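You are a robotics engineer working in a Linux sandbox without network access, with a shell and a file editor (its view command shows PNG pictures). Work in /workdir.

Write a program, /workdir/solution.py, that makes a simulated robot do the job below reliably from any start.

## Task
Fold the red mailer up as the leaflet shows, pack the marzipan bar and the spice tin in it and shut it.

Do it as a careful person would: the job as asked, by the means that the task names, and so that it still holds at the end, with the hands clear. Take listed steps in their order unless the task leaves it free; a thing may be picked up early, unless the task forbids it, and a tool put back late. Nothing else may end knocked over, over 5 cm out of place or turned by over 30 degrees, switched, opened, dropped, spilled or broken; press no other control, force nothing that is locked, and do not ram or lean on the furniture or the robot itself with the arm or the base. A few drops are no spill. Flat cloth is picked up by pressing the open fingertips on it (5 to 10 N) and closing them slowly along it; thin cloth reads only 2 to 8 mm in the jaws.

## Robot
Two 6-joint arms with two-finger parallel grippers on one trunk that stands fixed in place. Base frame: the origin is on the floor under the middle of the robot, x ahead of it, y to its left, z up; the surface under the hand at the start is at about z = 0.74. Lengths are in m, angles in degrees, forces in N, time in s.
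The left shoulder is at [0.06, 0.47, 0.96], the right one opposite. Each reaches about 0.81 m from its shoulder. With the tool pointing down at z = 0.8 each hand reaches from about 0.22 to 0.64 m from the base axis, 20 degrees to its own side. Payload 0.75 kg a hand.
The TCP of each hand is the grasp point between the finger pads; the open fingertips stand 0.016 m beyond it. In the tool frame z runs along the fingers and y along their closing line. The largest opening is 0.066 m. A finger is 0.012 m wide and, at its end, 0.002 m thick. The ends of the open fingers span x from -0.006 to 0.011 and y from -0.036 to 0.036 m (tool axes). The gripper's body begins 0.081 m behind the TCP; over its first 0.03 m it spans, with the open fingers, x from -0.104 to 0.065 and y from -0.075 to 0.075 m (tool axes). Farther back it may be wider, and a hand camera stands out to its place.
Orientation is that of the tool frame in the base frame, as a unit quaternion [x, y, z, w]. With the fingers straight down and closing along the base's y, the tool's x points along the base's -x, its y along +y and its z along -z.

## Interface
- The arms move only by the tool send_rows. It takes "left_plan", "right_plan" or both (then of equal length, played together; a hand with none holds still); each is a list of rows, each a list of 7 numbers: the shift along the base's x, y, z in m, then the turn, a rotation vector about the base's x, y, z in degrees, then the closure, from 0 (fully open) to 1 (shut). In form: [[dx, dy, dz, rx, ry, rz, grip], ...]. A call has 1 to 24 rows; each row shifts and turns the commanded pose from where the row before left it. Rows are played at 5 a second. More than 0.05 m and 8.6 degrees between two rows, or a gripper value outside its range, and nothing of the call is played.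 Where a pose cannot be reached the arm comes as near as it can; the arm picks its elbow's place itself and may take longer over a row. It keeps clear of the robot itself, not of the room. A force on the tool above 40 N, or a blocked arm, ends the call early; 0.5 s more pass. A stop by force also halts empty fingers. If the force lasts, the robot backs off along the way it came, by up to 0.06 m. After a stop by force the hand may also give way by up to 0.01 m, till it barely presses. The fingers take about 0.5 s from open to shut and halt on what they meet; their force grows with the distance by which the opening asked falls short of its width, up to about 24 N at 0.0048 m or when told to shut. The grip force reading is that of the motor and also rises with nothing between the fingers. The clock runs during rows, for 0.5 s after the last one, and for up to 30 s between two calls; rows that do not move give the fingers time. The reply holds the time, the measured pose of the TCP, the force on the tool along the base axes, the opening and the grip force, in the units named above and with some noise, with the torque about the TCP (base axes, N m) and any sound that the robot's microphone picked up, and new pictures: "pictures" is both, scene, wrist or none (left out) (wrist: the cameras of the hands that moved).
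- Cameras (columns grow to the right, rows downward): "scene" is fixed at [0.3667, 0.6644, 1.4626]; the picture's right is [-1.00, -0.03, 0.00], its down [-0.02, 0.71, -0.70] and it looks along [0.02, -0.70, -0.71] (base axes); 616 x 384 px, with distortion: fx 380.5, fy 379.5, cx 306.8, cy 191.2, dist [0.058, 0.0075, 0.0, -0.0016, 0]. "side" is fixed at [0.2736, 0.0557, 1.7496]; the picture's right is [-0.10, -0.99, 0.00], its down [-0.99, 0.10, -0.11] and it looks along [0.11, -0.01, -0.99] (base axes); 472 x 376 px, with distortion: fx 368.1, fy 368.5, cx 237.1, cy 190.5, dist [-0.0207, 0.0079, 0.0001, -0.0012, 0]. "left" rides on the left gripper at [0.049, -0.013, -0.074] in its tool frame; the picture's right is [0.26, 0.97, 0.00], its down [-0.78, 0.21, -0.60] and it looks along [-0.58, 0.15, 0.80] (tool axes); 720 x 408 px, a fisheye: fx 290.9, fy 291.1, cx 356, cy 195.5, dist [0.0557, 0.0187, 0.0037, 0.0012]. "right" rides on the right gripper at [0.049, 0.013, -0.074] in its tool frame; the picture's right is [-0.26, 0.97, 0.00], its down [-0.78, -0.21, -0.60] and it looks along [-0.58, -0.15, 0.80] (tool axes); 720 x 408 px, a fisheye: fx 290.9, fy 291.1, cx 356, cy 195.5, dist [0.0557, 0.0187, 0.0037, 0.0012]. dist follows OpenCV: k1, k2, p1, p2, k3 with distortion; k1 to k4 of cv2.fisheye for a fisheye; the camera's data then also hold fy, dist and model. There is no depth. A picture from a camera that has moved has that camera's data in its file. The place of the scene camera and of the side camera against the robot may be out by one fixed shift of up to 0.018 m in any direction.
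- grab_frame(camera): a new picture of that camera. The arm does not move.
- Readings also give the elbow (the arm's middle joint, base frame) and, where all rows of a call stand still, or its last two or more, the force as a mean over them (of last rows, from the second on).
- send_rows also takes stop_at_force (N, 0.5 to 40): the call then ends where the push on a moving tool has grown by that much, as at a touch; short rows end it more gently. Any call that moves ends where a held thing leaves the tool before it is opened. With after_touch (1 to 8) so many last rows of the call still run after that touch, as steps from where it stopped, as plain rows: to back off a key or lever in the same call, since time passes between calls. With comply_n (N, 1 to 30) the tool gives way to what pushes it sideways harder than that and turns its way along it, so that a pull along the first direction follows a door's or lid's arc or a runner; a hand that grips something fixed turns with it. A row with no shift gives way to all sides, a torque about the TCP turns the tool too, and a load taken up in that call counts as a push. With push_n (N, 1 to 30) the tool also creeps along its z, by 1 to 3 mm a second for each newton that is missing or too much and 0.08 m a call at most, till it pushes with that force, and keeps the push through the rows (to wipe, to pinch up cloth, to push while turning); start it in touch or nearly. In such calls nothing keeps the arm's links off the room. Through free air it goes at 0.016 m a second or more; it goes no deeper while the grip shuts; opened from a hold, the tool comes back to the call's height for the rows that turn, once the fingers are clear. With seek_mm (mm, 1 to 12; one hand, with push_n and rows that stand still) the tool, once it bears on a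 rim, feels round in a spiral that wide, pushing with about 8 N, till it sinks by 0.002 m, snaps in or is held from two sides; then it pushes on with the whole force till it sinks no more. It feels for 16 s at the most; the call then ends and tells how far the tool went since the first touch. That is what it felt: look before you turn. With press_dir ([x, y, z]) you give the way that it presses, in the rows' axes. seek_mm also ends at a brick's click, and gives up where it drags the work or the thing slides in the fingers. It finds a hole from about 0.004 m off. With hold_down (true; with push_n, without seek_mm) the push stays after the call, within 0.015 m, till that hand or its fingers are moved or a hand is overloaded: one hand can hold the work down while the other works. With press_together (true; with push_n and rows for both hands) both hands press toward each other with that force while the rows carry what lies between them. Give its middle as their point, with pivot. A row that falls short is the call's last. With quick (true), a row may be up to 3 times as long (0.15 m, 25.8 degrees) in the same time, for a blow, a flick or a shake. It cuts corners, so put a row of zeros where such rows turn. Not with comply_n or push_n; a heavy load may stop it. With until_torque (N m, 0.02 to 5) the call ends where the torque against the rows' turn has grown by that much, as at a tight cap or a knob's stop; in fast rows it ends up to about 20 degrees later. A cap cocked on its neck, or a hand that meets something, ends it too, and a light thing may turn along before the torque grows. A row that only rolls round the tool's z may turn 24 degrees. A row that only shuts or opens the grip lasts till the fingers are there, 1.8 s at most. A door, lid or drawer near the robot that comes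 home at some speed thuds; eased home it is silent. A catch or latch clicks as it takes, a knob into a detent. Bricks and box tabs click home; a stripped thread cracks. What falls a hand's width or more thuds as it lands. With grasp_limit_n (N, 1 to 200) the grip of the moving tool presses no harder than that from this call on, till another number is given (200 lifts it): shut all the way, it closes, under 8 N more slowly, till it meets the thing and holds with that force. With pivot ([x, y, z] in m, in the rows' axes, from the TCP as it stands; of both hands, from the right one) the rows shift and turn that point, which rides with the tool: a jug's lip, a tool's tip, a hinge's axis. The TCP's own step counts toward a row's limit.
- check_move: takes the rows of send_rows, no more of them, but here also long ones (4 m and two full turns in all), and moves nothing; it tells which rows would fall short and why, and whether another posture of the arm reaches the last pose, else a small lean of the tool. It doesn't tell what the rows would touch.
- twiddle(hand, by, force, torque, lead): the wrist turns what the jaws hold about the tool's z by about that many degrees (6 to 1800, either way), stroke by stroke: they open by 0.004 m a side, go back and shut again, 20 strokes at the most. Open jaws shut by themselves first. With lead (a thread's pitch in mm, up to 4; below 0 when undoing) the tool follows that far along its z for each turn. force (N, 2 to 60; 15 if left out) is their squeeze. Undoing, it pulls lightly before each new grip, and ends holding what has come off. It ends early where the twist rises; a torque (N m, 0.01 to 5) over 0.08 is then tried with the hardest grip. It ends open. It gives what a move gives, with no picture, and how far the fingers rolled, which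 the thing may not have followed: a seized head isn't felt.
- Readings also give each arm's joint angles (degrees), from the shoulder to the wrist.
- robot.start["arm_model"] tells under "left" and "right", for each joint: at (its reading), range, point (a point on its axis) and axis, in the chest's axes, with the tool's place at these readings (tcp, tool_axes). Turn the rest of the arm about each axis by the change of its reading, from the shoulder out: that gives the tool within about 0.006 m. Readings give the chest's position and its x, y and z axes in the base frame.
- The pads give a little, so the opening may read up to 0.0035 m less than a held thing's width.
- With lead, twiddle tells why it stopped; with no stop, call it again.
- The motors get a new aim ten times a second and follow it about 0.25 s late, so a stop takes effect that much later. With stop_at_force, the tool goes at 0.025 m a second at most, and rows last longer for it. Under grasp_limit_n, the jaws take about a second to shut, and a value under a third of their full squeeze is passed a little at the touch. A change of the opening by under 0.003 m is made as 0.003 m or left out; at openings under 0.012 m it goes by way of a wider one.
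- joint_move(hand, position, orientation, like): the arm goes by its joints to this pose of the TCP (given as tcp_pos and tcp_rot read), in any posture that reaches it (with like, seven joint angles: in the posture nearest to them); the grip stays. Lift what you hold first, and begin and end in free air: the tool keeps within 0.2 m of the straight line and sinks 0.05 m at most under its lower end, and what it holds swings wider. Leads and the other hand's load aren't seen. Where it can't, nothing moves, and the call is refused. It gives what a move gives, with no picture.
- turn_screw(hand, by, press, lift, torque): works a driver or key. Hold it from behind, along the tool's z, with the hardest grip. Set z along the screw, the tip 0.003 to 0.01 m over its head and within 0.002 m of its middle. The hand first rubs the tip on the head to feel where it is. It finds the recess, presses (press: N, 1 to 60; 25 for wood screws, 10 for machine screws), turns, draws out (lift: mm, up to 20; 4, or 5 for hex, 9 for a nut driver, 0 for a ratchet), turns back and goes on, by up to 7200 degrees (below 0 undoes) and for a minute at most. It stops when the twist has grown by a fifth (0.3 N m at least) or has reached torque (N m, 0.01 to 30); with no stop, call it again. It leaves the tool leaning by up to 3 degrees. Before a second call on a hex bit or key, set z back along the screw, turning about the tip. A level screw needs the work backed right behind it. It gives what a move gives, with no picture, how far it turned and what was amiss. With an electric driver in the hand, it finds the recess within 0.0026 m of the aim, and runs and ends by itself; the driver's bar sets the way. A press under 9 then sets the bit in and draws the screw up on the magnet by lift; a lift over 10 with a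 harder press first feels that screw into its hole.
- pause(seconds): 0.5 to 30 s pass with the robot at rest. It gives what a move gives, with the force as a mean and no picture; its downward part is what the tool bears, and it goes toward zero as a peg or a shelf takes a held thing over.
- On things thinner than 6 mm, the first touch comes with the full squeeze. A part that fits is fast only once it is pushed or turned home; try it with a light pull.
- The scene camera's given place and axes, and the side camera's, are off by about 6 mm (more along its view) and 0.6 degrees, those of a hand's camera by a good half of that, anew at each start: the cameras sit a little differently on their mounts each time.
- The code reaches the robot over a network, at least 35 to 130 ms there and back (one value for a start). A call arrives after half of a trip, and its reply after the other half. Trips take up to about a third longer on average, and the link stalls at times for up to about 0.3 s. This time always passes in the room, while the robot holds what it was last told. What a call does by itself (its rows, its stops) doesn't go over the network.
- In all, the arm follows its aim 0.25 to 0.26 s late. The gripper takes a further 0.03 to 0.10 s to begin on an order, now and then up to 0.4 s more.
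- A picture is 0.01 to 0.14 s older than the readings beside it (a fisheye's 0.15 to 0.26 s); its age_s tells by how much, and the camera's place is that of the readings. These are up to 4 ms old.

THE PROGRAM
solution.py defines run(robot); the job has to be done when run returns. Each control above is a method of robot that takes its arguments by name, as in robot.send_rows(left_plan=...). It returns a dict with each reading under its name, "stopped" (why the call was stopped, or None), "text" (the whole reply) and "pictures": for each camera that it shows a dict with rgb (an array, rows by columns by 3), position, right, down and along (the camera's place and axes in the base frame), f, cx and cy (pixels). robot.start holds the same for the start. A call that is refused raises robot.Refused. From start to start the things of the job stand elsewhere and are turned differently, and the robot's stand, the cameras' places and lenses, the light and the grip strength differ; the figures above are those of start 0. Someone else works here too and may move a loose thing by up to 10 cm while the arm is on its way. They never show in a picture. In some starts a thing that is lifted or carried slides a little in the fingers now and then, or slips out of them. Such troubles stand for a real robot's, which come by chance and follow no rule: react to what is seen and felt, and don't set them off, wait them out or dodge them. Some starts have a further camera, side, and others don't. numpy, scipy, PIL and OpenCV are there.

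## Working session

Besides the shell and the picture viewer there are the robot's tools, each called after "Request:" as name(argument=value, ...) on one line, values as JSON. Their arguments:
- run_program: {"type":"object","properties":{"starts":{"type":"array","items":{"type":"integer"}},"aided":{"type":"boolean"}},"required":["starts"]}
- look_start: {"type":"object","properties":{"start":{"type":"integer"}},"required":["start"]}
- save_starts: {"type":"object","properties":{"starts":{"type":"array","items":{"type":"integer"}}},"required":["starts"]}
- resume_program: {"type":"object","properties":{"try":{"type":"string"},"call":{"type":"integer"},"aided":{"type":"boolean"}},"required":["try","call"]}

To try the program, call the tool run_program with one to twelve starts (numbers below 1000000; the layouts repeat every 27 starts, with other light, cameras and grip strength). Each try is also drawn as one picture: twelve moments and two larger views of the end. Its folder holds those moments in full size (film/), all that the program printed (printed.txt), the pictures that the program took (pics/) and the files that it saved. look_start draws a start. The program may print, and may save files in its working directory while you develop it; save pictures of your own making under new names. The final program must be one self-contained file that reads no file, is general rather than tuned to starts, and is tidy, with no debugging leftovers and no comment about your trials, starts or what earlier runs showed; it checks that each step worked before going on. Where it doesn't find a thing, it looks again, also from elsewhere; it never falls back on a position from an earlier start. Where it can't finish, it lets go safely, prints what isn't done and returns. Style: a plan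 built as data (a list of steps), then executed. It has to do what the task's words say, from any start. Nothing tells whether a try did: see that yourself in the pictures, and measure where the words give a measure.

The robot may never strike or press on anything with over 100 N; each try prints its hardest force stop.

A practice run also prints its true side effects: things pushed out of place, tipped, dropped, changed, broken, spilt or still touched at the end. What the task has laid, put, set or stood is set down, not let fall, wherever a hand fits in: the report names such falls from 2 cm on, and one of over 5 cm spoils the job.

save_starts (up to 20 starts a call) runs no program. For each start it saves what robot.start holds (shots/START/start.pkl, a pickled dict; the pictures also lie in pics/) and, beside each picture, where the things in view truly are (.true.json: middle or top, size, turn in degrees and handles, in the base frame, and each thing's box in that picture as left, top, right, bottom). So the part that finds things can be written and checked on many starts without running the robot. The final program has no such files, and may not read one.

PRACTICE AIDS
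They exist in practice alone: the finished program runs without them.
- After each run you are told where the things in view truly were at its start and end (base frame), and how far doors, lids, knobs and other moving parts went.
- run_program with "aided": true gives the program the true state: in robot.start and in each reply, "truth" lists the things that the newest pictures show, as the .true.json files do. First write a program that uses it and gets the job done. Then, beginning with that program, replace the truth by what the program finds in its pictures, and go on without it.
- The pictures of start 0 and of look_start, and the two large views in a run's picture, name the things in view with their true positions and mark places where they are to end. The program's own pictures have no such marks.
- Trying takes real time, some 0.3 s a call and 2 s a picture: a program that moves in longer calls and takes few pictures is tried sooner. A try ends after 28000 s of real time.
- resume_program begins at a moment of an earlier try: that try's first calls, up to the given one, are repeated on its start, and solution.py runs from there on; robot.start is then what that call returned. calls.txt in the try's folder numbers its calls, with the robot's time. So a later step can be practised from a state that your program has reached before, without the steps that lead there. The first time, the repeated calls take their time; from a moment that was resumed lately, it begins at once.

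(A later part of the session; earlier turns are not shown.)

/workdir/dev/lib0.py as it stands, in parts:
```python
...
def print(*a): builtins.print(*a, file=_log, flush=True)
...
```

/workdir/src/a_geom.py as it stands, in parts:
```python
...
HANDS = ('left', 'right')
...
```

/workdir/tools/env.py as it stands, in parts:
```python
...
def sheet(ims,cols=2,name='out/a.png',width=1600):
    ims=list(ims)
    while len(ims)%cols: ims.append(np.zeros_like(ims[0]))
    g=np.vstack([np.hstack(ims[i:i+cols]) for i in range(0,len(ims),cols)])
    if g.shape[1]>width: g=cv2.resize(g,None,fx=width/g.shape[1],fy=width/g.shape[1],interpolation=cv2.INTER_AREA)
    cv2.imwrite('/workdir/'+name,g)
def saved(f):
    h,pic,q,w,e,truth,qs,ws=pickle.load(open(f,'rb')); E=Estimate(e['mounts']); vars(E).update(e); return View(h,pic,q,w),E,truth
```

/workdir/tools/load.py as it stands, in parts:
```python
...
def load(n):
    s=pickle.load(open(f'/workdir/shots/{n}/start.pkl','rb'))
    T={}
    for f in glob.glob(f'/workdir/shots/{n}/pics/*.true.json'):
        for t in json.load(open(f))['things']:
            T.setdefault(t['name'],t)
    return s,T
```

```bash
cd /workdir && cat dev/dbg.py dev/x4.py dev/x3.py dev/x5.py dev/x6.py; for f in tools/mk.sh tools/st.py tools/lg.sh tools/h.py tools/s.py tools/env.py tools/dry.py tools/load.py; do echo "--- $f"; cat $f; done
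```

```text
# ======================= development only
import pickle, builtins, base64, zlib, time
np.set_printoptions(precision=1, suppress=True, linewidth=200, formatter={'float': lambda v: '%.1f' % v, 'int': str})
_log = open('log.txt','w')
def log(*a): builtins.print(*a, file=_log, flush=True)
SHORT = {'front wall':'F','back wall':'B','lid':'lid','tuck flap':'tuck'}
for _a in ('left','right'):
    for _b,_c in (('front ear','fe'),('back ear','be'),('outer wall','o'),('wall top','t'),('inner wall','i'),('lid wing','w')): SHORT[_a+' '+_b]=_a[0].upper()+_c
LONG = {v: k.replace('front wall','front').replace('back wall','back').replace(' flap','').replace('outer wall','outer').replace('inner wall','inner').replace('wall top','top').replace('lid wing','wing') for k, v in SHORT.items()}
def things(r):
    T = r.get('truth') or []
    return T['things'] if isinstance(T, dict) else T
def ang(r): return {SHORT[t['name'][11:]]:t['now'] for t in things(r) if 'now' in t}
def tr(r, keys=None):
    m = [t for t in things(r) if t['name']=='red mailer']; a = ang(r)
    m = '(%.0f,%.0f,%.0f y%.0f t%s)' % (*np.array(m[0]['centre'])*1000, m[0]['yaw']+90, m[0]['tilt']) if m else ''
    return m+' '+' '.join('%s=%.1f' % (k, a[k]) for k in (keys or sorted(a)) if k in a and (keys or abs(a[k])>0.5))
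class Spy:
    def __init__(s, robot): s.r = robot; s.start = robot.start; s.Refused = robot.Refused; s.n = 0; s.rig = None; s.hist = []
    def __getattr__(s, k):
        def f(**a):
            s.n += 1; r = getattr(s.r, k)(**a)
            for l in r.get('text','').split('\n'):
                if not l.startswith(('left_','right_','time_s','chest','left joints','right joints')) and k != 'grab_frame' and l: log('   TEXT', l[:200])
            if s.rig and 'left_tcp_pos' in r:
                s.hist.append((s.n, {h: (s.rig.sent[h], s.rig.goal[h], s.rig.force[h], s.rig.trend[h].copy(), s.rig.bias[h]) for h in HANDS}, {k: v for k, v in r.items() if k not in ('pictures','text')})); pickle.dump(s.hist, open('hist.pkl','wb'))
            return r
        return f
def keep(rig, name):
    d = {k: v for k, v in vars(rig).items() if k not in ('robot','reply','estimate')}
    pickle.dump((d, vars(rig.estimate), rig.robot.n), open('state_%s.pkl' % name,'wb')); log('KEPT', name, 'call', rig.robot.n, 't', rig.reply['time_s'])
def restore(rig, blob):
    d, e, n = pickle.loads(zlib.decompress(base64.b64decode(blob)))
    vars(rig).update(d); rig.take(rig.robot.start); rig.estimate = Estimate(e['mounts']); vars(rig.estimate).update(e); rig.robot.n = n; rig.robot.rig = rig
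def save_view(rig, v, tag):
    pickle.dump((v.hand, v.picture, v.q, v.opening, vars(rig.estimate), rig.reply.get('truth'), dict(rig.q), dict(rig.width)), open('view_%03d_%s.pkl' % (rig.robot.n, tag),'wb'))
def rep(rig, h, tag='', keys=None, part=TIP):
    B = inverse(rig.estimate.box)
    log(tag, h[0], 'tip', apply(B@rig.tool(h), part), 'miss', B[:3,:3]@rig.miss(h), 'F', np.round(rig.reply[h+'_ft_force']).astype(int), 'L', np.round(B[:3,:3]@rig.load[h]).astype(int), tr(rig.reply, keys))
def sided(h, pose): return pose if h == 'left' else MIRROR@pose@MIRROR
def calibrate(rig):
    rig.robot.rig = rig
    s = rig.robot.start
    mounts = {h: inverse(read_pose(s,h))@camera_pose(s['pictures'][h]) for h in HANDS}
    E = rig.estimate = Estimate(mounts); V = []
    m = [t for t in things(s) if t['name']=='red mailer'][0]
    E.mean[E.BOX:E.BOX+2] = np.array(m['centre'][:2])*1000; E.mean[E.BOX+5] = m['yaw']+90
    for p, d, c in (((270,130,900),(-60,80),(-1,0,0)), ((300,170,830),(-90,35),(-1,0,0)), ((350,150,830),(-150,70),(-0.3,1,0)), ((350,130,830),(-10,70),(-1,-0.5,0))):
        rig.swing({h: Aim(sided(h, tool_at(p, heading(*d), c)), 66) for h in HANDS})
        log('miss', *[rig.miss(h) for h in HANDS])
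        V += [rig.look(h) for h in HANDS]
    for h in HANDS:
        f = [find_mount(v, mounts[h]) for v in V if v.hand == h]; mounts[h] = shift(np.median([x[0] for x in f], 0))@mounts[h]
    res = E.update(V, reaches=(40,30,20,12,8,5,4,3,3))
    log([len(r[2]) for r in res], [round(float(np.median(abs(r[2]))),2) for r in res], E.mean[E.BOX:E.FOLD], tr(s))
    for v in V: save_view(rig, v, 'cal%d' % V.index(v))
    keep(rig, 'cal')
def folded(aim, **folds): aim.folds = {k.replace('_',' '): v for k, v in folds.items()}; return aim
def watch(rig, tag, hands=HANDS):
    E = rig.estimate; V = [rig.look(h) for h in hands]
    for v in V: save_view(rig, v, tag+v.hand[0])
    for k, v in ang(rig.reply).items(): E.expect(LONG[k], v, 1.5)
    for m in things(rig.reply):
        if m['name'] == 'red mailer':
            for i, v, s in ((0, m['centre'][0]*1000-1, 3), (1, m['centre'][1]*1000-1, 3), (5, m['yaw']+90, 1.5)): E.forget(E.BOX+i, s, v)
    res = E.update(V); log('WATCH', tag, [len(r[2]) for r in res], E.mean[E.BOX:E.FOLD], {k: round(float(v)) for k, v in E.angles.items() if abs(v) > 2}, tr(rig.reply))
def shot(rig, *cams):
    for c in cams or ('scene',): rig.robot.grab_frame(camera=c)
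def resumed(robot):
    rig = Rig(Spy(robot)); t = robot.start['time_s']; p = robot.start['left_tcp_pos']
    restore(rig, STATES[min(STATES, key=lambda k: abs(k[0]-t)+abs(k[1]-p[0])*100)]); return rig
def need(rig, key, lo, hi=999):
    a = ang(rig.reply).get(key)
    if a is not None and not lo <= a <= hi: raise SystemExit('ABORT %s=%s' % (key, a))
def run(robot):
    rig = resumed(robot)
    for h in HANDS:
        wing(rig, h); watch_pose(rig); watch(rig, 'wing'+h); keep(rig, 'wing'+h)
    need(rig, 'Lw', 80); need(rig, 'Rw', 80)
    tuck(rig, 'right'); keep(rig, 'tuck'); shut(rig, 'right'); watch_pose(rig); watch(rig, 'shut'); keep(rig, 'shut')
    for i in range(2): rig.take(rig.robot.pause(seconds=30)); log(tr(rig.reply)); shot(rig, 'scene')
def watch(rig, tag, spread=None):
    E = rig.estimate; V = [rig.look(h) for h in HANDS]
    for v in V: save_view(rig, v, tag+v.hand[0])
    res = E.update(V); log('WATCH', tag, [len(r[2]) for r in res], E.mean[E.BOX:E.FOLD], {k: round(float(v)) for k, v in E.angles.items() if abs(v) > 2}, tr(rig.reply))
def drag(rig, goal, press):
    E = rig.estimate; B = E.box; c = B[:3,3]
    down = {h: aim_in(shift(c), h, stance([40,85,CARD], -70, 55)) for h in HANDS}
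    rig.swing({h: moved(a, 40*Z) for h, a in down.items()})
    rig.follow({h: [moved(a, 5*Z), a, moved(a, 0*Z, -press*Z)] for h, a in down.items()}, pace=8)
    for h in HANDS: rep(rig, h, 'pressed')
    tips = {h: apply(inverse(B)@down[h].pose, TIP) for h in HANDS}
    for s in (0.25, 0.5, 0.75, 1):
        rig.follow({h: [moved(down[h], apply(blend(B, goal, s), tips[h])-apply(B, tips[h]), -press*Z)] for h in HANDS}, pace=5)
        for h in HANDS: rep(rig, h, 'drag')
    rig.follow({h: [moved(rig.aimed(h), 0*Z), moved(rig.aimed(h), 40*Z)] for h in HANDS}, pace=10)
    E.mean[E.BOX:E.BOX+2] = goal[:2,3]; E.mean[E.BOX+5] = rotation_vector(goal)[2]; E.loosen(8, 3)
    rig.swing({h: aim_in(goal, h, stance([0,170,90], -90, 70, 180), 66) for h in HANDS}); watch(rig, 'dragged')
def run(robot):
    rig = Rig(Spy(robot)); calibrate(rig); E = rig.estimate
    m = [t for t in things(robot.start) if t['name']=='red mailer'][0]
    press, top = {318:(4,100), 353:(7,115), 298:(2.5,90)}[round(m['centre'][0]*1000)]
    drag(rig, shift([335,0,TABLE]), press); keep(rig, 'A')
    B = E.box; L = lambda *a: aim_in(B, 'left', *a); R = lambda *a: aim_in(B, 'right', *a); keys = ['B','lid','Lw','Lbe','Ro','F']
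    hold = R(stance([175,10,CARD], -60, 60))
    lift = lambda y, z, f=(0,0,0), x=186: L(stance([x,y,z], -90, 35, part=LOWER), 66, f)
    hy, r0, push = 87, 52.2, 6
    rig.swing({'right': moved(hold, 45*Z), 'left': lift(hy+r0+8, 50)})
    rig.follow({'right': [moved(hold, 5*Z)], 'left': [lift(hy+r0+3, 7)]}, pace=10); rig.settle(['left'])
    rig.follow({'right': [hold, moved(hold, 0*Z, -10*Z)], 'left': [lift(hy+r0+2, 1.5), lift(hy+r0+2, 1.5,(0,0,-3))]}, pace=3); rep(rig,'left','down',keys,LOWER); rep(rig,'right','down',keys)
    z0 = apply(inverse(B)@rig.tool('left'), LOWER)[2]
    rig.follow({'left': [lift(hy+r0, z0,(0,-push,-1))]*2}, pace=1); rep(rig,'left','push',keys,LOWER)
    arc = lambda a, r, f: lift(hy+r*cos(a), z0+r*sin(a), (0,-f*cos(a),-f*sin(a)))
    r = apply(inverse(B)@rig.tool('left'), LOWER)[1]-hy
    rig.follow({'left': [arc(a,r,push) for a in range(0,46,5)]}, pace=3); rep(rig,'left','arc',keys,LOWER)
    rig.follow({'left': [arc(30,r,3), arc(30,r+12,0), lift(hy+r0+10, z0+8), lift(hy+r0+6, z0+5.0)]}, pace=4); rep(rig,'left','off',keys,LOWER)
    hold2 = R(stance([15,25,CARD], -75, 50))
    rig.follow({'right': [moved(hold, 0*Z), moved(hold, 25*Z), moved(hold2, 25*Z), moved(hold2, 5*Z), hold2, moved(hold2, 0*Z, -12*Z)]}, pace=12); rig.settle(['left'])
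    rig.follow({'left': [lift(hy+r0+3, z0+0.5), lift(hy+r0-12, z0+1)]}, pace=3); rep(rig,'left','under',keys,LOWER); rep(rig,'right','hold',keys); keep(rig, 'under')
    def back(b,r,y,phi,gam):
        u=np.array([cos(b),0,sin(b)]); n=np.array([sin(b),0,-cos(b)]); s=cos(gam)*(cos(phi)*Y+sin(phi)*n)+sin(gam)*u
        return L(tool_at(np.array([56.5,y,1.4])+r*u+1.4*n,-s,-u,LOWER), 66)
    K = [(3,125,108,-35,0),(8,110,85,-32,0),(20,88,70,-25,5),(45,75,70,-12,12),(70,62,68,3,18),(90,55,65,18,22),(top,54,65,18+(top-90)*0.8,22)]
    for k in K:
        rig.follow({'left': [back(*k)]}, pace=5); rep(rig,'left',str(k),keys,LOWER)
        if k[0] in (20, 70): rig.robot.grab_frame(camera='scene')
    rig.robot.grab_frame(camera='scene')
    rig.follow({'left': [back(*K[5]), back(*K[4]), back(40,70,70,-5,12), back(40,70,160,-5,12)]}, pace=8); rep(rig,'left','rest',keys,LOWER)
    rig.follow({'right': [moved(hold2, 0*Z), moved(hold2, 40*Z)]}, pace=12)
    E.expect('back', top/2, 10); E.expect('lid', 3, 5); E.expect('left wing', 12, 8); E.expect('left back ear', 0, 3); E.loosen(2,1)
    rig.swing({h: aim_in(B, h, stance([0,200,110], -90, 70, 180), 66) for h in HANDS}); watch(rig, 'half'); keep(rig, 'half')
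def true_box(rig):
    E = rig.estimate; m = [t for t in things(rig.reply) if t['name']=='red mailer'][0]
    return np.array([m['centre'][0]*1000, m['centre'][1]*1000, m['yaw']+90])
def trial(rig, h='right', y=-56, roll=90, variants=((78,13,0),(78,16,0),(78,10,0))):
    E = rig.estimate
    spot = aim_in(E.box, other(h), resting(20,-y,-82,45,-102))
    rig.swing({other(h): above(spot)}); t0 = true_box(rig); e0 = E.mean[[E.BOX,E.BOX+1,E.BOX+5]].copy()
    hold(rig, other(h), spot, 17)
    for dip, push, down in variants:
        E.mean[[E.BOX,E.BOX+1,E.BOX+5]] = e0+true_box(rig)-t0
        frame = E.box@sided(h, shift([-56.5,y,0])@spin(Z*90)); width = 62.6
        at = lambda y, z, f=(0,0,0), x=0: aim_in(frame, h, stance([x,y,z], -90, dip, roll, 15), 30, f)
        tip = lambda: apply(sided(h, inverse(frame)@rig.tool(h)), TIP-Y*15*np.sign(roll))
        rig.swing({h: at(width+8, 30)}); rig.follow({h: [at(width+4, 6)]}, pace=10); rig.settle([h])
        rig.follow({h: [at(width+2.5, 0.5), at(width+2.5, 0.5, (0,0,-1.5))]}, pace=3); z0 = tip()[2]
        rig.follow({h: [at(width, z0, (0,-push,0))]*3}, pace=1.5)
        if down: rig.follow({h: [at(width, z0, (0,-push,-down))]*2}, pace=1.5)
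        x, r = tip()[:2]; log('VAR', dip, push, down, 'z0 %.1f' % z0, 'seat', tip(), np.round(rig.reply[h+'_ft_force']), tr(rig.reply, ['F']))
        out = []
        for a in (2, 6, 11, 16, 22, 29, 36):
            rig.drive({h: [at(r*cos(a), z0+r*sin(a), push*np.array([0,-cos(a),-sin(a)])+min(4,a*0.4)*np.array([0,-sin(a),cos(a)]), x)]}, 7, pace=4)
            t = tip(); out.append('(%.1f %.1f %.1f F%.1f)' % (t[0]-x, np.hypot(t[1], t[2]-z0)-r, t[2]-z0, ang(rig.reply or {}).get('F', -99))+str(np.round(frame[:3,:3].T@rig.load[h]).astype(int)))
            if np.hypot(t[1], t[2]-z0)-r < -8: break
        log('   ', *out)
        rig.follow({h: [at(r+3, z0+38), at(r+10, z0+40)]}, pace=6); log('    rest', tr(rig.reply, ['F']))
        if ang(rig.reply or {}).get('F', 0) > 0.5:
            rig.follow({h: [at(r-10, 40), at(r-10, 3), at(r-10, 3, (0,0,-8)), at(r-10, 25)]}, pace=6)
def run(robot): trial(resumed(robot))
def run(robot):
    rig = resumed(robot); B = rig.estimate.box; L = lambda *a: aim_in(B, 'left', *a); R = lambda *a: aim_in(B, 'right', *a)
    rig.swing({'left': L(stance([0,200,100], -90, 60))})
    for dip, roll in ((45,-45),(45,0),(60,-60),(45,-70)):
        hold = R(resting(0, 20, -85, dip, roll)); rig.swing({'right': moved(hold, 15*Z)})
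        for f in (16, 24):
            try: press_down(rig, {'right': hold}, f)
            except Trouble as e: log(e)
            rep(rig, 'right', 'press %d %d %d' % (dip, roll, f), ['B']); let_go(rig, ['right'], 12); log('    up', tr(rig.reply, ['B']))
    hold = R(resting(0, 0, -85, 45, -45)); rig.swing({'right': moved(hold, 15*Z)}); press_down(rig, {'right': hold}, 20)
    a = L(resting(0, 130, -85, 55, -45)); rig.swing({'left': moved(a, 15*Z)}); press_down(rig, {'left': a}, 4)
    for f in (2, 4, 6, 8):
        rig.follow({'left': [moved(a, 0*Z, [0, -f, -4])]*2}); rep(rig, 'left', 'slide %d' % f, ['B'])
    let_go(rig, ['left'], 15); let_go(rig, ['right'], 12); press_down(rig, {'right': hold}, 15)
    for f in (2, 4, 6, 8):
        rig.follow({'right': [moved(hold, 0*Z, [-0.7*f, 0.7*f, -15])]*2}); rep(rig, 'right', 'drag %d' % f, ['B'])
--- tools/mk.sh
cd /workdir; cat src/[a-y]_*.py dev/dbg.py "$@" > solution.py; python3 -m py_compile solution.py
--- tools/st.py
# usage: st.py RUN:name ... -> dev/st.py with STATES
import sys,pickle,zlib,base64,glob
out={}
for a in sys.argv[1:]:
    r,n=a.split(':')
    for d in glob.glob('/workdir/runs/'+r+'*'):
        try: raw=open(f'{d}/state_{n}.pkl','rb').read()
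        except OSError: continue
        c=pickle.loads(raw)[2]; H=[h for h in pickle.load(open(d+'/hist.pkl','rb')) if h[0]<=c][-1][2]
        out[(H['time_s'],H['left_tcp_pos'][0])]=base64.b64encode(zlib.compress(raw)).decode(); print(d.split('/')[-1],'call',c,'t',H['time_s'])
open('/workdir/dev/st.py','w').write('STATES = %r\n'%out)
--- tools/lg.sh
cd /workdir; date; n=$(ls runs | tail -1 | cut -c1-3); for d in runs/${n}_*; do echo == $d; grep -v '^miss' $d/log.txt | tail -${1:-200} | cut -c1-200; tail -5 $d/printed.txt | cut -c1-200; done
--- tools/h.py
import pickle,sys,glob
exec(open('/workdir/tools/env.py').read())
d=sorted(glob.glob('/workdir/runs/'+sys.argv[1]+'*'))[-1]; a,b=int(sys.argv[2]),int(sys.argv[3]); keys=sys.argv[4].split(',') if len(sys.argv)>4 else None
import os; os.chdir('/tmp'); exec(open('/workdir/dev/dbg.py').read())
for n,c,r in pickle.load(open(d+'/hist.pkl','rb')):
    if a<=n<=b: print(n,r['time_s'],*['%s %s F%s w%.0f/%.0f'%(h[0],np.round(np.array(r[h+'_tcp_pos'])*1000-[0,0,740]).astype(int),np.round(r[h+'_ft_force']).astype(int),r[h+'_gripper_width']*1000,r[h+'_gripper_force']) for h in HANDS],tr(r,keys))
--- tools/s.py
exec(open('/workdir/tools/dry.py').read()); exec(open('/workdir/dev/steps.py').read()); tr=lambda *a:''; Dry.reply=None
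W=dict(front=77,back=77); W['left wing']=12
EARS=dict(W,**{f'{s} {e} ear':92 for s in HANDS for e in ('front','back')})
RIGHT=dict(EARS,**{f'right {e}':90 for e in ('outer','top','inner','front ear','back ear')}); BOTH=dict(RIGHT,front=90,back=88,**{f'left {e}':90 for e in ('outer','top','inner','front ear','back ear')})
TRAY=dict(BOTH,front=89,back=89,lid=-1,**{'left top':81,'right top':81,'left inner':98,'right inner':98}); WINGS=dict(TRAY,**{'left wing':94,'right wing':94})
exec(sys.argv[1])
--- tools/env.py
import sys, glob, pickle, time, json
sys.path.insert(0,'/workdir/tools')
for _f in sorted(glob.glob('/workdir/src/[a-y]_*.py')): exec(compile(open(_f).read(),_f,'exec'))
from load import load
np.set_printoptions(precision=2, suppress=True, linewidth=200)
def draw(E, view, eye=None, res=None, all_edges=False):
    im=view.picture['rgb'][...,::-1].copy(); eye=E.camera(view) if eye is None else eye
    if all_edges:
        for n,p in fold_up(E.angles).items():
            for u in E.pixels(view,eye,apply(E.box@p,PANELS[n].rim+Z*1.4)): cv2.circle(im,(int(round(u[0])),int(round(u[1]))),0,(255,255,255),-1)
    for u in E.outline(view,eye)[1]: cv2.circle(im,(int(round(u[0])),int(round(u[1]))),1,(0,255,255),-1)
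    if res:
        for u,n,g in zip(*res[:3]): cv2.line(im,tuple(np.round(u).astype(int).tolist()),tuple(np.round(u+n*g*10).astype(int).tolist()),(0,255,0),1)
    return im[::-1,::-1].copy()
def sheet(ims,cols=2,name='out/a.png',width=1600):
    ims=list(ims)
    while len(ims)%cols: ims.append(np.zeros_like(ims[0]))
    g=np.vstack([np.hstack(ims[i:i+cols]) for i in range(0,len(ims),cols)])
    if g.shape[1]>width: g=cv2.resize(g,None,fx=width/g.shape[1],fy=width/g.shape[1],interpolation=cv2.INTER_AREA)
    cv2.imwrite('/workdir/'+name,g)
def saved(f):
    h,pic,q,w,e,truth,qs,ws=pickle.load(open(f,'rb')); E=Estimate(e['mounts']); vars(E).update(e); return View(h,pic,q,w),E,truth
--- tools/dry.py
# dry run: dry(func, box, angles, start aims) checks every aim that func(rig) passes through
exec(open('/workdir/tools/check.py').read())
def log(*a): pass
need=rep=shot=keep=watch=lambda *a,**k: None
def folded(aim, **folds): aim.folds = {k.replace('_',' '): v for k, v in folds.items()}; return aim
class Dry(Rig):
    def __init__(s, box, angles, quiet):
        s.estimate=E=Estimate({}); E.mean[E.BOX:E.BOX+2]=box[:2]; E.mean[E.BOX+5]=box[2]; s.ang=dict(angles); s.at={}; s.ims=[]; s.n=0; s.quiet=quiet; s.load={h:np.zeros(3) for h in HANDS}; s.force=dict(s.load)
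        for k,v in angles.items(): E.expect(k,v,1)
        s.width={h:0 for h in HANDS}; s.moments=[]; s.bad={}; s.tags={}
    def aimed(s,h): return s.at[h]
    def tool(s,h): return s.at[h].pose
    def miss(s,h): return np.zeros(3)
    def settle(s,*a,**k): pass
    def learn(s,*a,**k): pass
    def swing(s,aims):
        s.q={h:backward(h,s.at[h].pose if h in s.at else aims[h].pose if h in aims else sided(h,tool_at([300,400,1000],-Z))) for h in HANDS}; s.opening={h:s.at[h].opening if h in s.at else 0 for h in HANDS}
        qs={h:w for h,w in s.routes(aims).items() if h in s.at}
        for t in range(1,12) if qs else ():
            at=dict(s.at); at.update({h:Aim(forward(h,w[t])[0],aims[h].opening) for h,w in qs.items()})
            for k,v in gaps(s.estimate.box,s.ang,at).items():
                if v<(-5 if k[0]=='hands' else 12) and k[0] in ['hands']+[h[0] for h in qs]: s.bad.setdefault('SWING %s:%s/%s'%(k[0],k[1][:4],short(k[2])),[]).append((s.n+1,v))
        s.follow({h:[a] for h,a in aims.items()},swing=True)
    def grip(s,h,w,**k): a=s.at[h]; s.follow({h:[Aim(a.pose,w or getattr(s,'thick',0))]}); return s.width[h]
    def drive(s,paths,*a,**k): s.follow(paths)
    def follow(s,paths,*a,**kw):
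        for i in range(max(map(len,paths.values()))):
            old={} if kw.get('swing') else dict(s.at)
            for h,p in paths.items(): s.at[h]=p[min(i,len(p)-1)]; s.ang.update(getattr(s.at[h],'folds',{})); s.width[h]=s.at[h].opening
            s.n+=1; s.moments.append((s.estimate.box,dict(s.ang),dict(s.at)))
            f={short(k):round(v) for h in paths for k,v in getattr(s.at[h],'folds',{}).items()}
            tag='%d%s'%(s.n,''.join('/%d'%v for v in f.values()))
            if not s.quiet: report(tag,*s.moments[-1])
            for k,v in gaps(*s.moments[-1]).items():
                if v<(-1 if k[1][:3]=='tip' and k[2]=='table' else -9 if k[1][:3]=='tip' else 0.3 if k[1][:3]=='fin' else 10 if k[2] in('platform','leaflet') else 5): s.bad.setdefault('%s:%s/%s'%(k[0],k[1][:4],short(k[2])),[]).append((s.n,v))
            for h,pose in [(h,blend(old.get(h,a).pose@shift(TIP),a.pose@shift(TIP),t)@shift(-TIP)) for h,a in s.at.items() for t in (.2,.4,.6,.8,1)]:
                q=backward(h,pose); d=np.linalg.norm(pose[:3,3]-WRIST*pose[:3,2]-SHOULDER[h])
                for k,v,bad in (('reach',d,d>588),('bend',q[4],q[4]<15 or q[4]>118),('roll4',q[3],abs(q[3])>165),('roll6',q[5],abs(q[5])>165),('shoulder',q[1],q[1]>75)):
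                    if bad: s.bad.setdefault(h[0]+':'+k,[]).append((s.n,v))
            s.tags[s.n]=tag
def dry(func,box=(335,0,0),angles={},quiet=True,show=(),az=150,el=30,cols=4,**kw):
    r=Dry(box,angles,quiet); func(r,**kw)
    for k,v in r.bad.items():
        rows=sorted({n for n,_ in v}); runs=[[rows[0]]]
        for n in rows[1:]:
            if n==runs[-1][-1]+1: runs[-1].append(n)
            else: runs.append([n])
        print(k,'%.0f..%.0f'%(min(x for _,x in v),max(x for _,x in v)),' '.join(r.tags[u[0]]+('-'+r.tags[u[-1]] if len(u)>1 else '') for u in runs))
    if show: sheet([render(*r.moments[i-1],az=az,el=el,tag=str(i)) for i in show],cols)
    return r
Dry.take=lambda *a:0
class _R: pause=staticmethod(lambda *a,**k:0)
Dry.robot=_R
--- tools/load.py
import pickle, json, glob, numpy as np
def load(n):
    s=pickle.load(open(f'/workdir/shots/{n}/start.pkl','rb'))
    T={}
    for f in glob.glob(f'/workdir/shots/{n}/pics/*.true.json'):
        for t in json.load(open(f))['things']:
            T.setdefault(t['name'],t)
    return s,T
```

```bash
cd /workdir && for d in runs/0{1,2,3,4}*; do n=$(ls $d | grep -c '^view_'); [ $n -gt 0 ] && echo $d $(ls $d | grep '^view_' | sed 's/view_//;s/.pkl//' | tr '\n' ' '); done; cat shots/5/pics/000_left.true.json | head -c 1800; echo; cat tools/check.py | head -60
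```

```text
runs/011_start20 012_cal0 012_cal1 012_cal2 012_cal3 012_cal4 012_cal5 012_cal6 012_cal7 018_near
runs/011_start5 012_cal0 012_cal1 012_cal2 012_cal3 012_cal4 012_cal5 012_cal6 012_cal7 018_near
runs/011_start6 012_cal0 012_cal1 012_cal2 012_cal3 012_cal4 012_cal5 012_cal6 012_cal7 018_near 026_up 036_low
runs/013_start20 012_cal0 012_cal1 012_cal2 012_cal3 012_cal4 012_cal5 012_cal6 012_cal7 018_near 030_up 038_low
runs/013_start5 012_cal0 012_cal1 012_cal2 012_cal3 012_cal4 012_cal5 012_cal6 012_cal7 017_near 029_up 037_low
runs/013_start6 012_cal0 012_cal1 012_cal2 012_cal3 012_cal4 012_cal5 012_cal6 012_cal7 018_near 030_up 038_low
runs/014_start20 012_cal0 012_cal1 012_cal2 012_cal3 012_cal4 012_cal5 012_cal6 012_cal7 022_draggedl 022_draggedr 053_halfl 053_halfr
runs/014_start24 012_cal0 012_cal1 012_cal2 012_cal3 012_cal4 012_cal5 012_cal6 012_cal7 022_draggedl 022_draggedr 052_halfl 052_halfr
runs/014_start5 012_cal0 012_cal1 012_cal2 012_cal3 012_cal4 012_cal5 012_cal6 012_cal7 022_draggedl 022_draggedr 051_halfl 051_halfr
runs/015_start24 012_cal0 012_cal1 012_cal2 012_cal3 012_cal4 012_cal5 012_cal6 012_cal7 022_Al 022_Ar
runs/015_start5 012_cal0 012_cal1 012_cal2 012_cal3 012_cal4 012_cal5 012_cal6 012_cal7 021_Al 021_Ar 060_halfl 060_halfr 072_Bl 072_Br 107_backl 107_backr
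runs/016_start20 012_cal0 012_cal1 012_cal2 012_cal3 012_cal4 012_cal5 012_cal6 012_cal7
runs/016_start24 012_cal0 012_cal1 012_cal2 012_cal3 012_cal4 012_cal5 012_cal6 012_cal7
runs/017_start5 061_halfl 061_halfr 073_Bl 073_Br 108_backl 108_backr
runs/019_start5 061_halfl 061_halfr 073_Bl 073_Br 108_backl 108_backr
runs/020_start5 101_backl 101_backr
runs/021_start5 058_halfl 058_halfr 072_Bl 072_Br 114_backl 114_backr 151_wallsl 151_wallsr
runs/022_start5 153_wallsl 153_wallsr 164_Cl 164_Cr 200_earsrightl 200_earsrightr 236_earsleftl 236_earsleftr
runs/024_start5 122_B2l 122_B2r
runs/028_start5 124_B2l 124_B2r
runs/030_start5 146_wallsl 146_wallsr 157_Cl 157_Cr 193_earsrightl 193_earsrightr 229_earsleftl 229_earsleftr
runs/031_start5 282_rightl 282_rightr
runs/032_start5 288_rightl 288_rightr
runs/037_start5 135_backl 135_backr
runs/038_start5 177_wallsl 177_wallsr 188_Cl 188_Cr
runs/039_start5 191_C0l 191_C0r 199_Cl 199_Cr 203_earrightl 203_earrightr 233_earsrightl 233_earsrightr 237_earleftl 237_earleftr 267_earsleftl 267_earsleftr 276_underl 276_underr 304_kneerightl 304_kneerightr 346_rightl 346_rightr
runs/041_start5 356_underl 356_underr 386_kneeleftl 386_kneeleftr 419_leftl 419_leftr
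runs/042_start5 428_seatedl 428_seatedr 436_item 445_held 457_item 465_held 473_packedl 473_packedr
runs/043_start5 423_leftl 423_leftr 432_seatedl 432_seatedr
runs/046_start5 351_rightl 351_rightr 360_underl 360_underr 390_kneeleftl 390_kneeleftr 429_leftl 429_leftr 437_item 446_held 458_item 467_held 475_packedl 475_packedr
runs/047_start5 498_wingleftl 498_wingleftr 521_wingrightl 521_wingrightr 570_shutl 570_shutr
{"time_s": 0.0, "things": [{"name": "red mailer", "centre": [0.318, -0.026, 0.741], "size": [0.196, 0.113, 0.003], "yaw": -97.0, "tilt": 0, "foot_top_z": [0.74, 0.743], "box": [114, -102, 332, 94]}, {"name": "marzipan bar", "centre": [0.429, 0.366, 0.749], "size": [0.11, 0.045, 0.018], "yaw": -18.0, "tilt": 0, "foot_top_z": [0.74, 0.758], "box": [479, 127, 534, 178]}, {"name": "red mailer inside", "top": [0.322, -0.026, 0.743], "size": [0.152, 0.086], "yaw": -97.0}, {"name": "spice tin", "centre": [0.493, -0.297, 0.749], "size": [0.086, 0.053, 0.018], "yaw": 163.0, "tilt": 0, "foot_top_z": [0.74, 0.758], "box": [30, 71, 79, 140]}, {"name": "red mailer left wall top", "centre": [0.337, 0.138, 0.741], "moves": "turns", "axis": [0.99, -0.12, 0.0], "pivot": [0.337, 0.134, 0.741], "now": 0.0, "shut_open": [90.0, 0.0], "box": [343, 2, 391, 92]}, {"name": "red mailer left outer wall", "centre": [0.333, 0.103, 0.741], "moves": "turns", "axis": [0.99, -0.12, 0.0], "pivot": [0.329, 0.072, 0.741], "now": -0.0, "shut_open": [90.0, 0.0], "box": [292, -24, 389, 94]}, {"name": "red mailer left inner wall", "centre": [0.341, 0.172, 0.741], "handles": [[0.344, 0.195, 0.741]], "moves": "turns", "axis": [0.99, -0.12, 0.0], "pivot": [0.338, 0.141, 0.741], "now": 0.0, "shut_open": [90.0, 0.0], "box": [350, 5, 441, 110]}, {"name": "red mailer left front ear", "centre": [0.246, 0.104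, 0.741], "handles": [[0.252, 0.123, 0.741]], "moves": "turns", "axis": [0.99, -0.12, 0.0], "pivot": [0.241, 0.079, 0.741], "now": -0.0, "shut_open": [90.0, 0.0], "box": [325, -80, 392, -9]}, {"name": "red mailer left back ear", "centre": [0.418, 0.083, 0.741], "handles": [[0.416, 0.103, 0.741]], "moves": "turns", "axis": [0.99, -0.12, 0.0], "pivot": [0.417, 0.058, 0.741], "now": 0.0, "shut_open": [90.0, 0.0], "bo
exec(open('/workdir/tools/env.py').read())
from scipy.spatial import cKDTree
def hull(lo, hi, step):
    """lo/hi: (z, x0, x1, y0, y1) -> surface points, faces"""
    P=[]; n=max(2,int(abs(hi[0]-lo[0])/step)+1)
    for i,t in enumerate(np.linspace(0,1,n)):
        z,x0,x1,y0,y1=np.array(lo)*(1-t)+np.array(hi)*t
        xs=np.linspace(x0,x1,max(2,int(abs(x1-x0)/step)+1)); ys=np.linspace(y0,y1,max(2,int(abs(y1-y0)/step)+1))
        P+=[(x,y,z) for a,x in enumerate(xs) for b,y in enumerate(ys) if i in (0,n-1) or a in (0,len(xs)-1) or b in (0,len(ys)-1)]
    c=lambda s:[(s[1],s[3],s[0]),(s[2],s[3],s[0]),(s[2],s[4],s[0]),(s[1],s[4],s[0])]
    A,B=c(lo),c(hi)
    return np.array(P), np.array([A,B]+[[A[i],A[(i+1)%4],B[(i+1)%4],B[i]] for i in range(4)],float)
_H={}
def hand_parts(hand,w):
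    key=(hand,round(w))
    if key not in _H:
        cy=-13 if hand=='left' else 13; w=w/2; D={}
        for s,n in ((1,'+'),(-1,'-')):
            D['tip'+n]=hull((16,-1,9.3,s*w,s*(w+1.5)),(6,-5,11,s*(w+.5),s*(w+5.5)),2)
            D['fing'+n]=hull((6,-5,11,s*(w+.5),s*(w+5.5)),(-55,-30,25,s*(w+4),s*(w+27)),3)
            D['base'+n]=hull((-55,-30,25,s*(w+4),s*(w+27)),(-81,-25,25,s*(w+4),s*(w+30)),4)
        D['rail']=hull((-81,-30,30,-75,75),(-120,-30,30,-75,75),4); D['eye']=hull((-70,30,65,cy-16,cy+16),(-105,30,65,cy-16,cy+16),4)
        D['d405']=hull((-85,-104,-55,-21,21),(-140,-104,-30,-21,21),4); D['wrist']=hull((-120,-35,35,-35,35),(-225,-35,35,-35,35),6)
        _H[key]=D
    return _H[key]
def gaps(box,angles,aims,extra={}):
    poses={n:inverse(box@p) for n,p in fold_up(angles).items()}; out={}; W={}
    for h,a in aims.items():
        W[h]={k:apply(a.pose,v[0]) for k,v in hand_parts(h,a.opening).items()}
        q=backward(h,a.pose); pts=forward(h,q)[2]; d=unit(pts[3]-pts[2]); e1=unit(np.cross(d,Z)); e2=np.cross(d,e1)
        W[h]['arm']=np.array([pts[3]-d*t+28*(e1*cos(b)+e2*sin(b)) for t in range(0,300,15) for b in range(0,360,45)])
        for k,P in W[h].items():
            out[h[0],k,'table']=P[:,2].min()-TABLE; out[h[0],k,'platform']=np.maximum(P[:,0]-203,P[:,2]-832).min()
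            L=apply(inverse(extra.get('leaflet',shift([645,0,740]))),P); out[h[0],k,'leaflet']=np.max([-(L[:,0]*cos(20)-L[:,2]*sin(20)),abs(L[:,1])-170,L[:,2]-240],0).min()
            for n,p in PANELS.items(): out[h[0],k,n]=(apply(poses[n],P)@p.normals.T-p.limits).max(1).min()
    if len(W)==2: out['hands','','']=cKDTree(np.vstack(list(W['left'].values()))).query(np.vstack(list(W['right'].values()))[::3])[0].min()-15
    return out
def short(n): return ''.join(w[0].upper() if w in HANDS else w[:2] for w in n.split()) if ' ' in n else n
def report(tag,box,angles,aims,limit=5,extra={},quiet=False):
    g=gaps(box,angles,aims,extra); s=tag
    for h,a in aims.items():
        d=np.linalg.norm(a.pose[:3,3]-WRIST*a.pose[:3,2]-SHOULDER[h]); q=backward(h,a.pose)
        s+=' | %s %d%s %s'%(h[0],d,'!!' if d>590 or q[4]<12 or q[4]>120 or abs(q[5])>168 or abs(q[3])>168 or q[1]>79 else '',' '.join('%d'%x for x in q[[1,3,4,5]]))
    t=' '.join('%s:%s/%s=%d'%(k[0],k[1],short(k[2]),round(v+15*(k[0]=='hands'))) for k,v in g.items() if v<(limit if not k[1].startswith('fing') else 0.5) and (not k[1].startswith('tip') or v<-1 and k[2]!='table' and 0))
    if t or '!!' in s or not quiet: print(s,'|',t)
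def render(box,angles,aims,az=-140,el=30,scale=1.15,size=(400,330),tag=''):
    F=[]
    for n,p in fold_up(angles).items(): F.append((apply(box@p,np.c_[PANELS[n].corners,np.full(len(PANELS[n].corners),1.4)]),(70,70,220)))
    for h,a in aims.items():
        for k,v in hand_parts(h,a.opening).items(): F+=[(apply(a.pose,f),(90,200,90) if k=='eye' else (200,160,100) if h=='left' else (150,150,150)) for f in v[1]]
    look=-heading(az,-el); r=unit(np.cross(look,Z)); d=np.cross(look,r); c=apply(box,[0,0,70]); im=np.full((size[1],size[0],3),255,np.uint8); zb=np.full(im.shape[:2],1e9)
    yy,xx=np.mgrid[:size[1],:size[0]]; scale*=0.7
    for P,col in F:
        U=np.c_[(P-c)@r*scale+size[0]/2,(P-c)@d*scale+size[1]/2]; m=np.zeros(zb.shape,np.uint8); I=np.round(U).astype(np.int32); cv2.fillPoly(m,[I],1); cv2.polylines(m,[I],True,2)
        k=np.linalg.lstsq(np.c_[U,np.ones(len(U))],(P-c)@look,rcond=None)[0]; z=np.clip(k[0]*xx+k[1]*yy+k[2],((P-c)@look).min(),((P-c)@look).max()); v=(m>0)&(z<zb+0.3)
        n=unit(np.cross(P[1]-P[0],P[2]-P[1])); im[v]=np.array(col)*(0.6+0.4*abs(n@unit([.3,.5,.8]))); im[v&(m==2)]=0; zb[v]=z[v]
    cv2.putText(im,tag,(4,16),0,0.5,(0,0,0),1); return im
def sided(h,pose): return pose if h=='left' else MIRROR@pose@MIRROR
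def posed(point,az,dip,roll,part=TIP): return tool_at(point,heading(az,dip),spin(heading(az,dip)*roll)[:3,:3]@heading(az,dip+90),part)
def margin(box,angles,aims,ignore=(),who=None):
```

```bash
cd /workdir && python3 -c "
exec(open('tools/env.py').read())
ims=[]
for n in (0,3,7,12,17,18):
    s,T=load(n)
    for h in HANDS: ims.append(s['pictures'][h]['rgb'][::-1,::-1,::-1].copy())
sheet(ims,4)
for n in range(27):
    s,T=load(n); print(n, np.round(np.array(s['left_tcp_pos'])*1000), np.round(np.array(s['right_tcp_pos'])*1000), *['%s %s %.0f'%(k[:3],np.round(np.array(T[k]['centre'][:2])*1000).astype(int),T[k]['yaw']) for k in ('red mailer','marzipan bar','spice tin') if k in T], list(s['pictures']))
print(list(T))
"
```

```text
0 [ 308.  174. 1074.] [ 401. -190.  989.] red [317  10] -112 mar [408 322] -23 spi [ 473 -269] -147 ['scene', 'right', 'left', 'side']
1 [ 361.  210. 1018.] [ 334. -113. 1030.] red [327  60] -57 mar [321 303] 7 spi [ 476 -290] -137 ['scene', 'right', 'left', 'side']
2 [375. 182. 981.] [ 386. -219. 1016.] red [359  -1] -89 mar [412 305] 13 spi [ 264 -357] 166 ['scene', 'right', 'left', 'side']
3 [ 276.   86. 1073.] [ 332. -118. 1014.] red [352 -29] -80 mar [394 363] 15 spi [ 302 -307] -133 ['scene', 'right', 'left', 'side']
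4 [414. 203. 982.] [ 273.  -94. 1073.] red [294   8] -108 mar [450 382] -37 spi [ 297 -356] -135 ['scene', 'right', 'left', 'side']
5 [ 330.  124. 1009.] [ 313. -162. 1068.] red [318 -26] -97 mar [429 366] -18 spi [ 493 -297] 163 ['scene', 'right', 'left', 'side']
6 [ 335.  112. 1037.] [ 332. -118. 1042.] red [335  11] -84 mar [344 320] -40 spi [ 406 -344] -148 ['scene', 'right', 'left', 'side']
7 [379. 175. 983.] [ 437. -220.  968.] red [325  12] -103 mar [474 358] -26 spi [ 499 -320] 155 ['scene', 'right', 'left', 'side']
8 [ 338.  104. 1043.] [ 365. -201.  997.] red [368 -14] -86 mar [297 315] 19 spi [ 440 -371] 150 ['scene', 'right', 'left', 'side']
9 [337. 103. 981.] [ 343. -238. 1074.] red [357 -50] -81 mar [481 229] 23 spi [ 288 -376] 177 ['scene', 'right', 'left', 'side']
10 [ 328.  132. 1008.] [ 456. -294.  996.] red [327 -44] -55 mar [398 317] -20 spi [ 261 -329] -158 ['scene', 'right', 'left', 'side']
11 [376. 182. 999.] [281. -65. 945.] red [333  57] -76 mar [473 313] 29 spi [ 312 -311] -137 ['scene', 'right', 'left', 'side']
12 [ 324.  140. 1012.] [339. -95. 985.] red [358  29] -126 mar [436 365] -14 spi [ 416 -275] -154 ['scene', 'right', 'left', 'side']
13 [340.  89. 981.] [ 390. -147.  969.] red [301 -14] -105 mar [452 330] -2 spi [ 315 -372] -132 ['scene', 'right', 'left', 'side']
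14 [ 274.   92. 1053.] [ 268. -106. 1064.] red [346  20] -58 mar [318 303] 18 spi [ 349 -389] -175 ['scene', 'right', 'left', 'side']
15 [ 319.  152. 1030.] [ 330. -124. 1053.] red [325 -26] -73 mar [407 351] -23 spi [ 480 -256] -130 ['scene', 'right', 'left', 'side']
16 [ 279.   75. 1053.] [ 430. -250.  982.] red [300 -29] -92 mar [499 222] -10 spi [ 425 -377] -168 ['scene', 'right', 'left', 'side']
17 [ 349.  229. 1025.] [ 381. -168.  974.] red [338  22] -118 mar [302 323] -22 spi [ 471 -230] -178 ['scene', 'right', 'left', 'side']
18 [402. 209. 973.] [ 378. -175.  990.] red [303  17] -110 mar [460 365] 30 spi [ 329 -312] -165 ['scene', 'right', 'left', 'side']
19 [374. 184. 974.] [ 268. -106. 1070.] red [322  50] -81 mar [379 379] -18 spi [ 380 -367] -171 ['scene', 'right', 'left', 'side']
20 [ 320.  151. 1040.] [ 397. -124.  965.] red [353  16] -94 mar [400 388] -38 spi [ 433 -270] -153 ['scene', 'right', 'left', 'side']
21 [381. 169. 988.] [ 339.  -97. 1026.] red [318  35] -93 mar [519 273] 11 spi [ 440 -331] 166 ['scene', 'right', 'left', 'side']
22 [ 317.  156. 1069.] [ 323. -141. 1010.] red [340   1] -57 mar [338 316] -46 spi [ 447 -291] -159 ['scene', 'right', 'left', 'side']
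23 [ 267.  109. 1075.] [ 376. -179.  995.] red [310 -29] -80 mar [450 364] 29 spi [ 486 -340] 171 ['scene', 'right', 'left', 'side']
24 [ 262.  123. 1074.] [ 312. -166. 1072.] red [298 -27] -99 mar [441 357] 18 spi [ 348 -334] -141 ['scene', 'right', 'left', 'side']
25 [ 322.  145. 1058.] [ 377. -178. 1007.] red [363   3] -63 mar [491 295] -37 spi [ 363 -292] -152 ['scene', 'right', 'left', 'side']
26 [ 312.  166. 1045.] [ 329. -125.  985.] red [323  55] -115 mar [284 278] 22 spi [ 494 -297] 164 ['scene', 'right', 'left', 'side']
['red mailer', 'marzipan bar', 'red mailer inside', 'spice tin', 'red mailer right back ear', 'red mailer right wall top', 'red mailer right inner wall', 'red mailer right outer wall', 'red mailer right lid wing', 'red mailer back wall', 'red mailer right front ear', 'red mailer left front ear', 'red mailer lid', 'red mailer left outer wall', 'red mailer left wall top', 'red mailer front wall']
```

View /workdir/out/a.png

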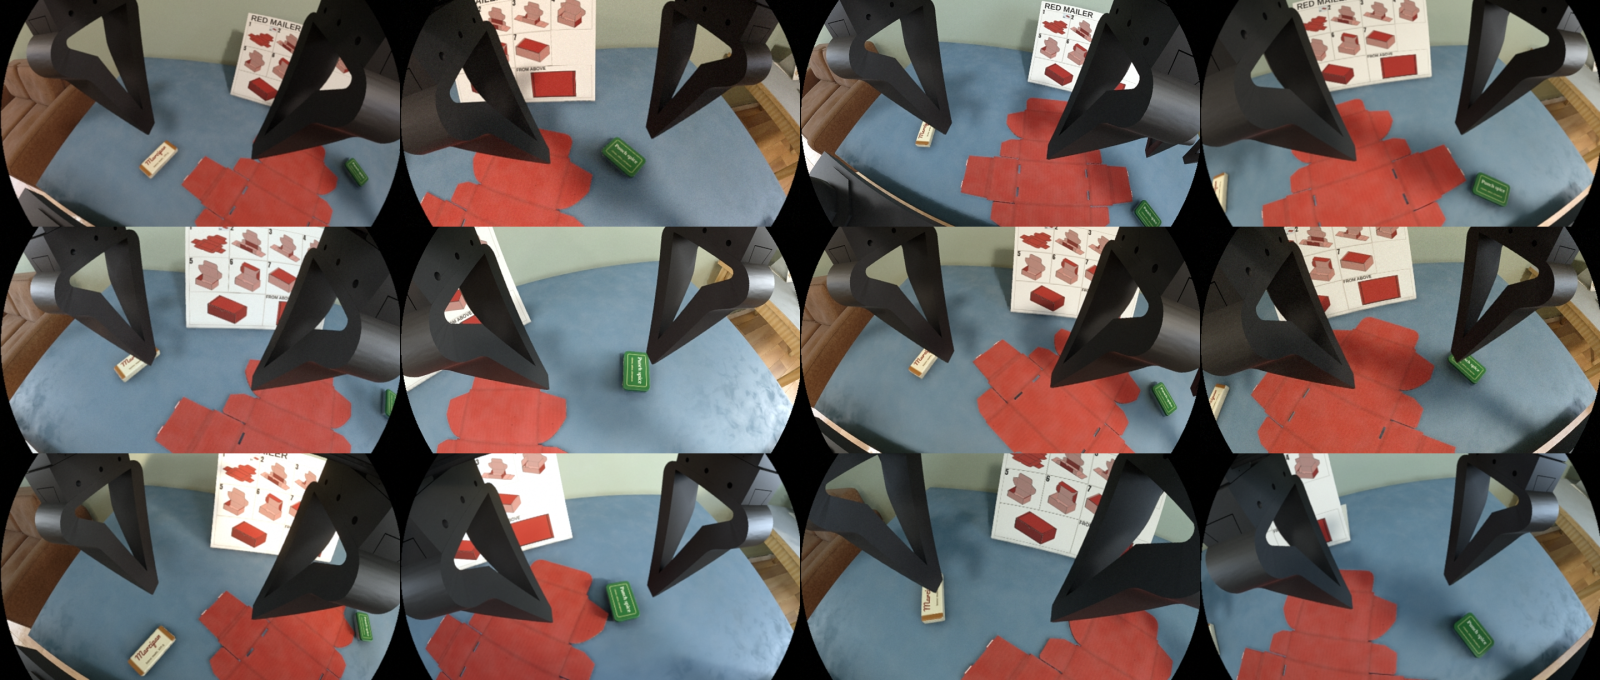

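```bash
cd /workdir && python3 -c "
exec(open('tools/env.py').read())
ims=[]
for r,t in (('015_start5','021_A'),('021_start5','058_half'),('037_start5','135_back'),('038_start5','177_walls'),('039_start5','267_earsleft'),('039_start5','304_kneeright'),('046_start5','351_right'),('046_start5','429_left'),('046_start5','475_packed'),('047_start5','521_wingright'),('047_start5','570_shut'),('046_start5','360_under')):
    for h in 'lr':
        v,E,T=saved(f'runs/{r}/view_{t}{h}.pkl'); im=v.picture['rgb'][::-1,::-1,::-1].copy(); cv2.putText(im,t+h,(10,30),0,1,(255,255,255),2); ims.append(im)
sheet(ims,4,width=2000)
"
```

```text
(no output)
```

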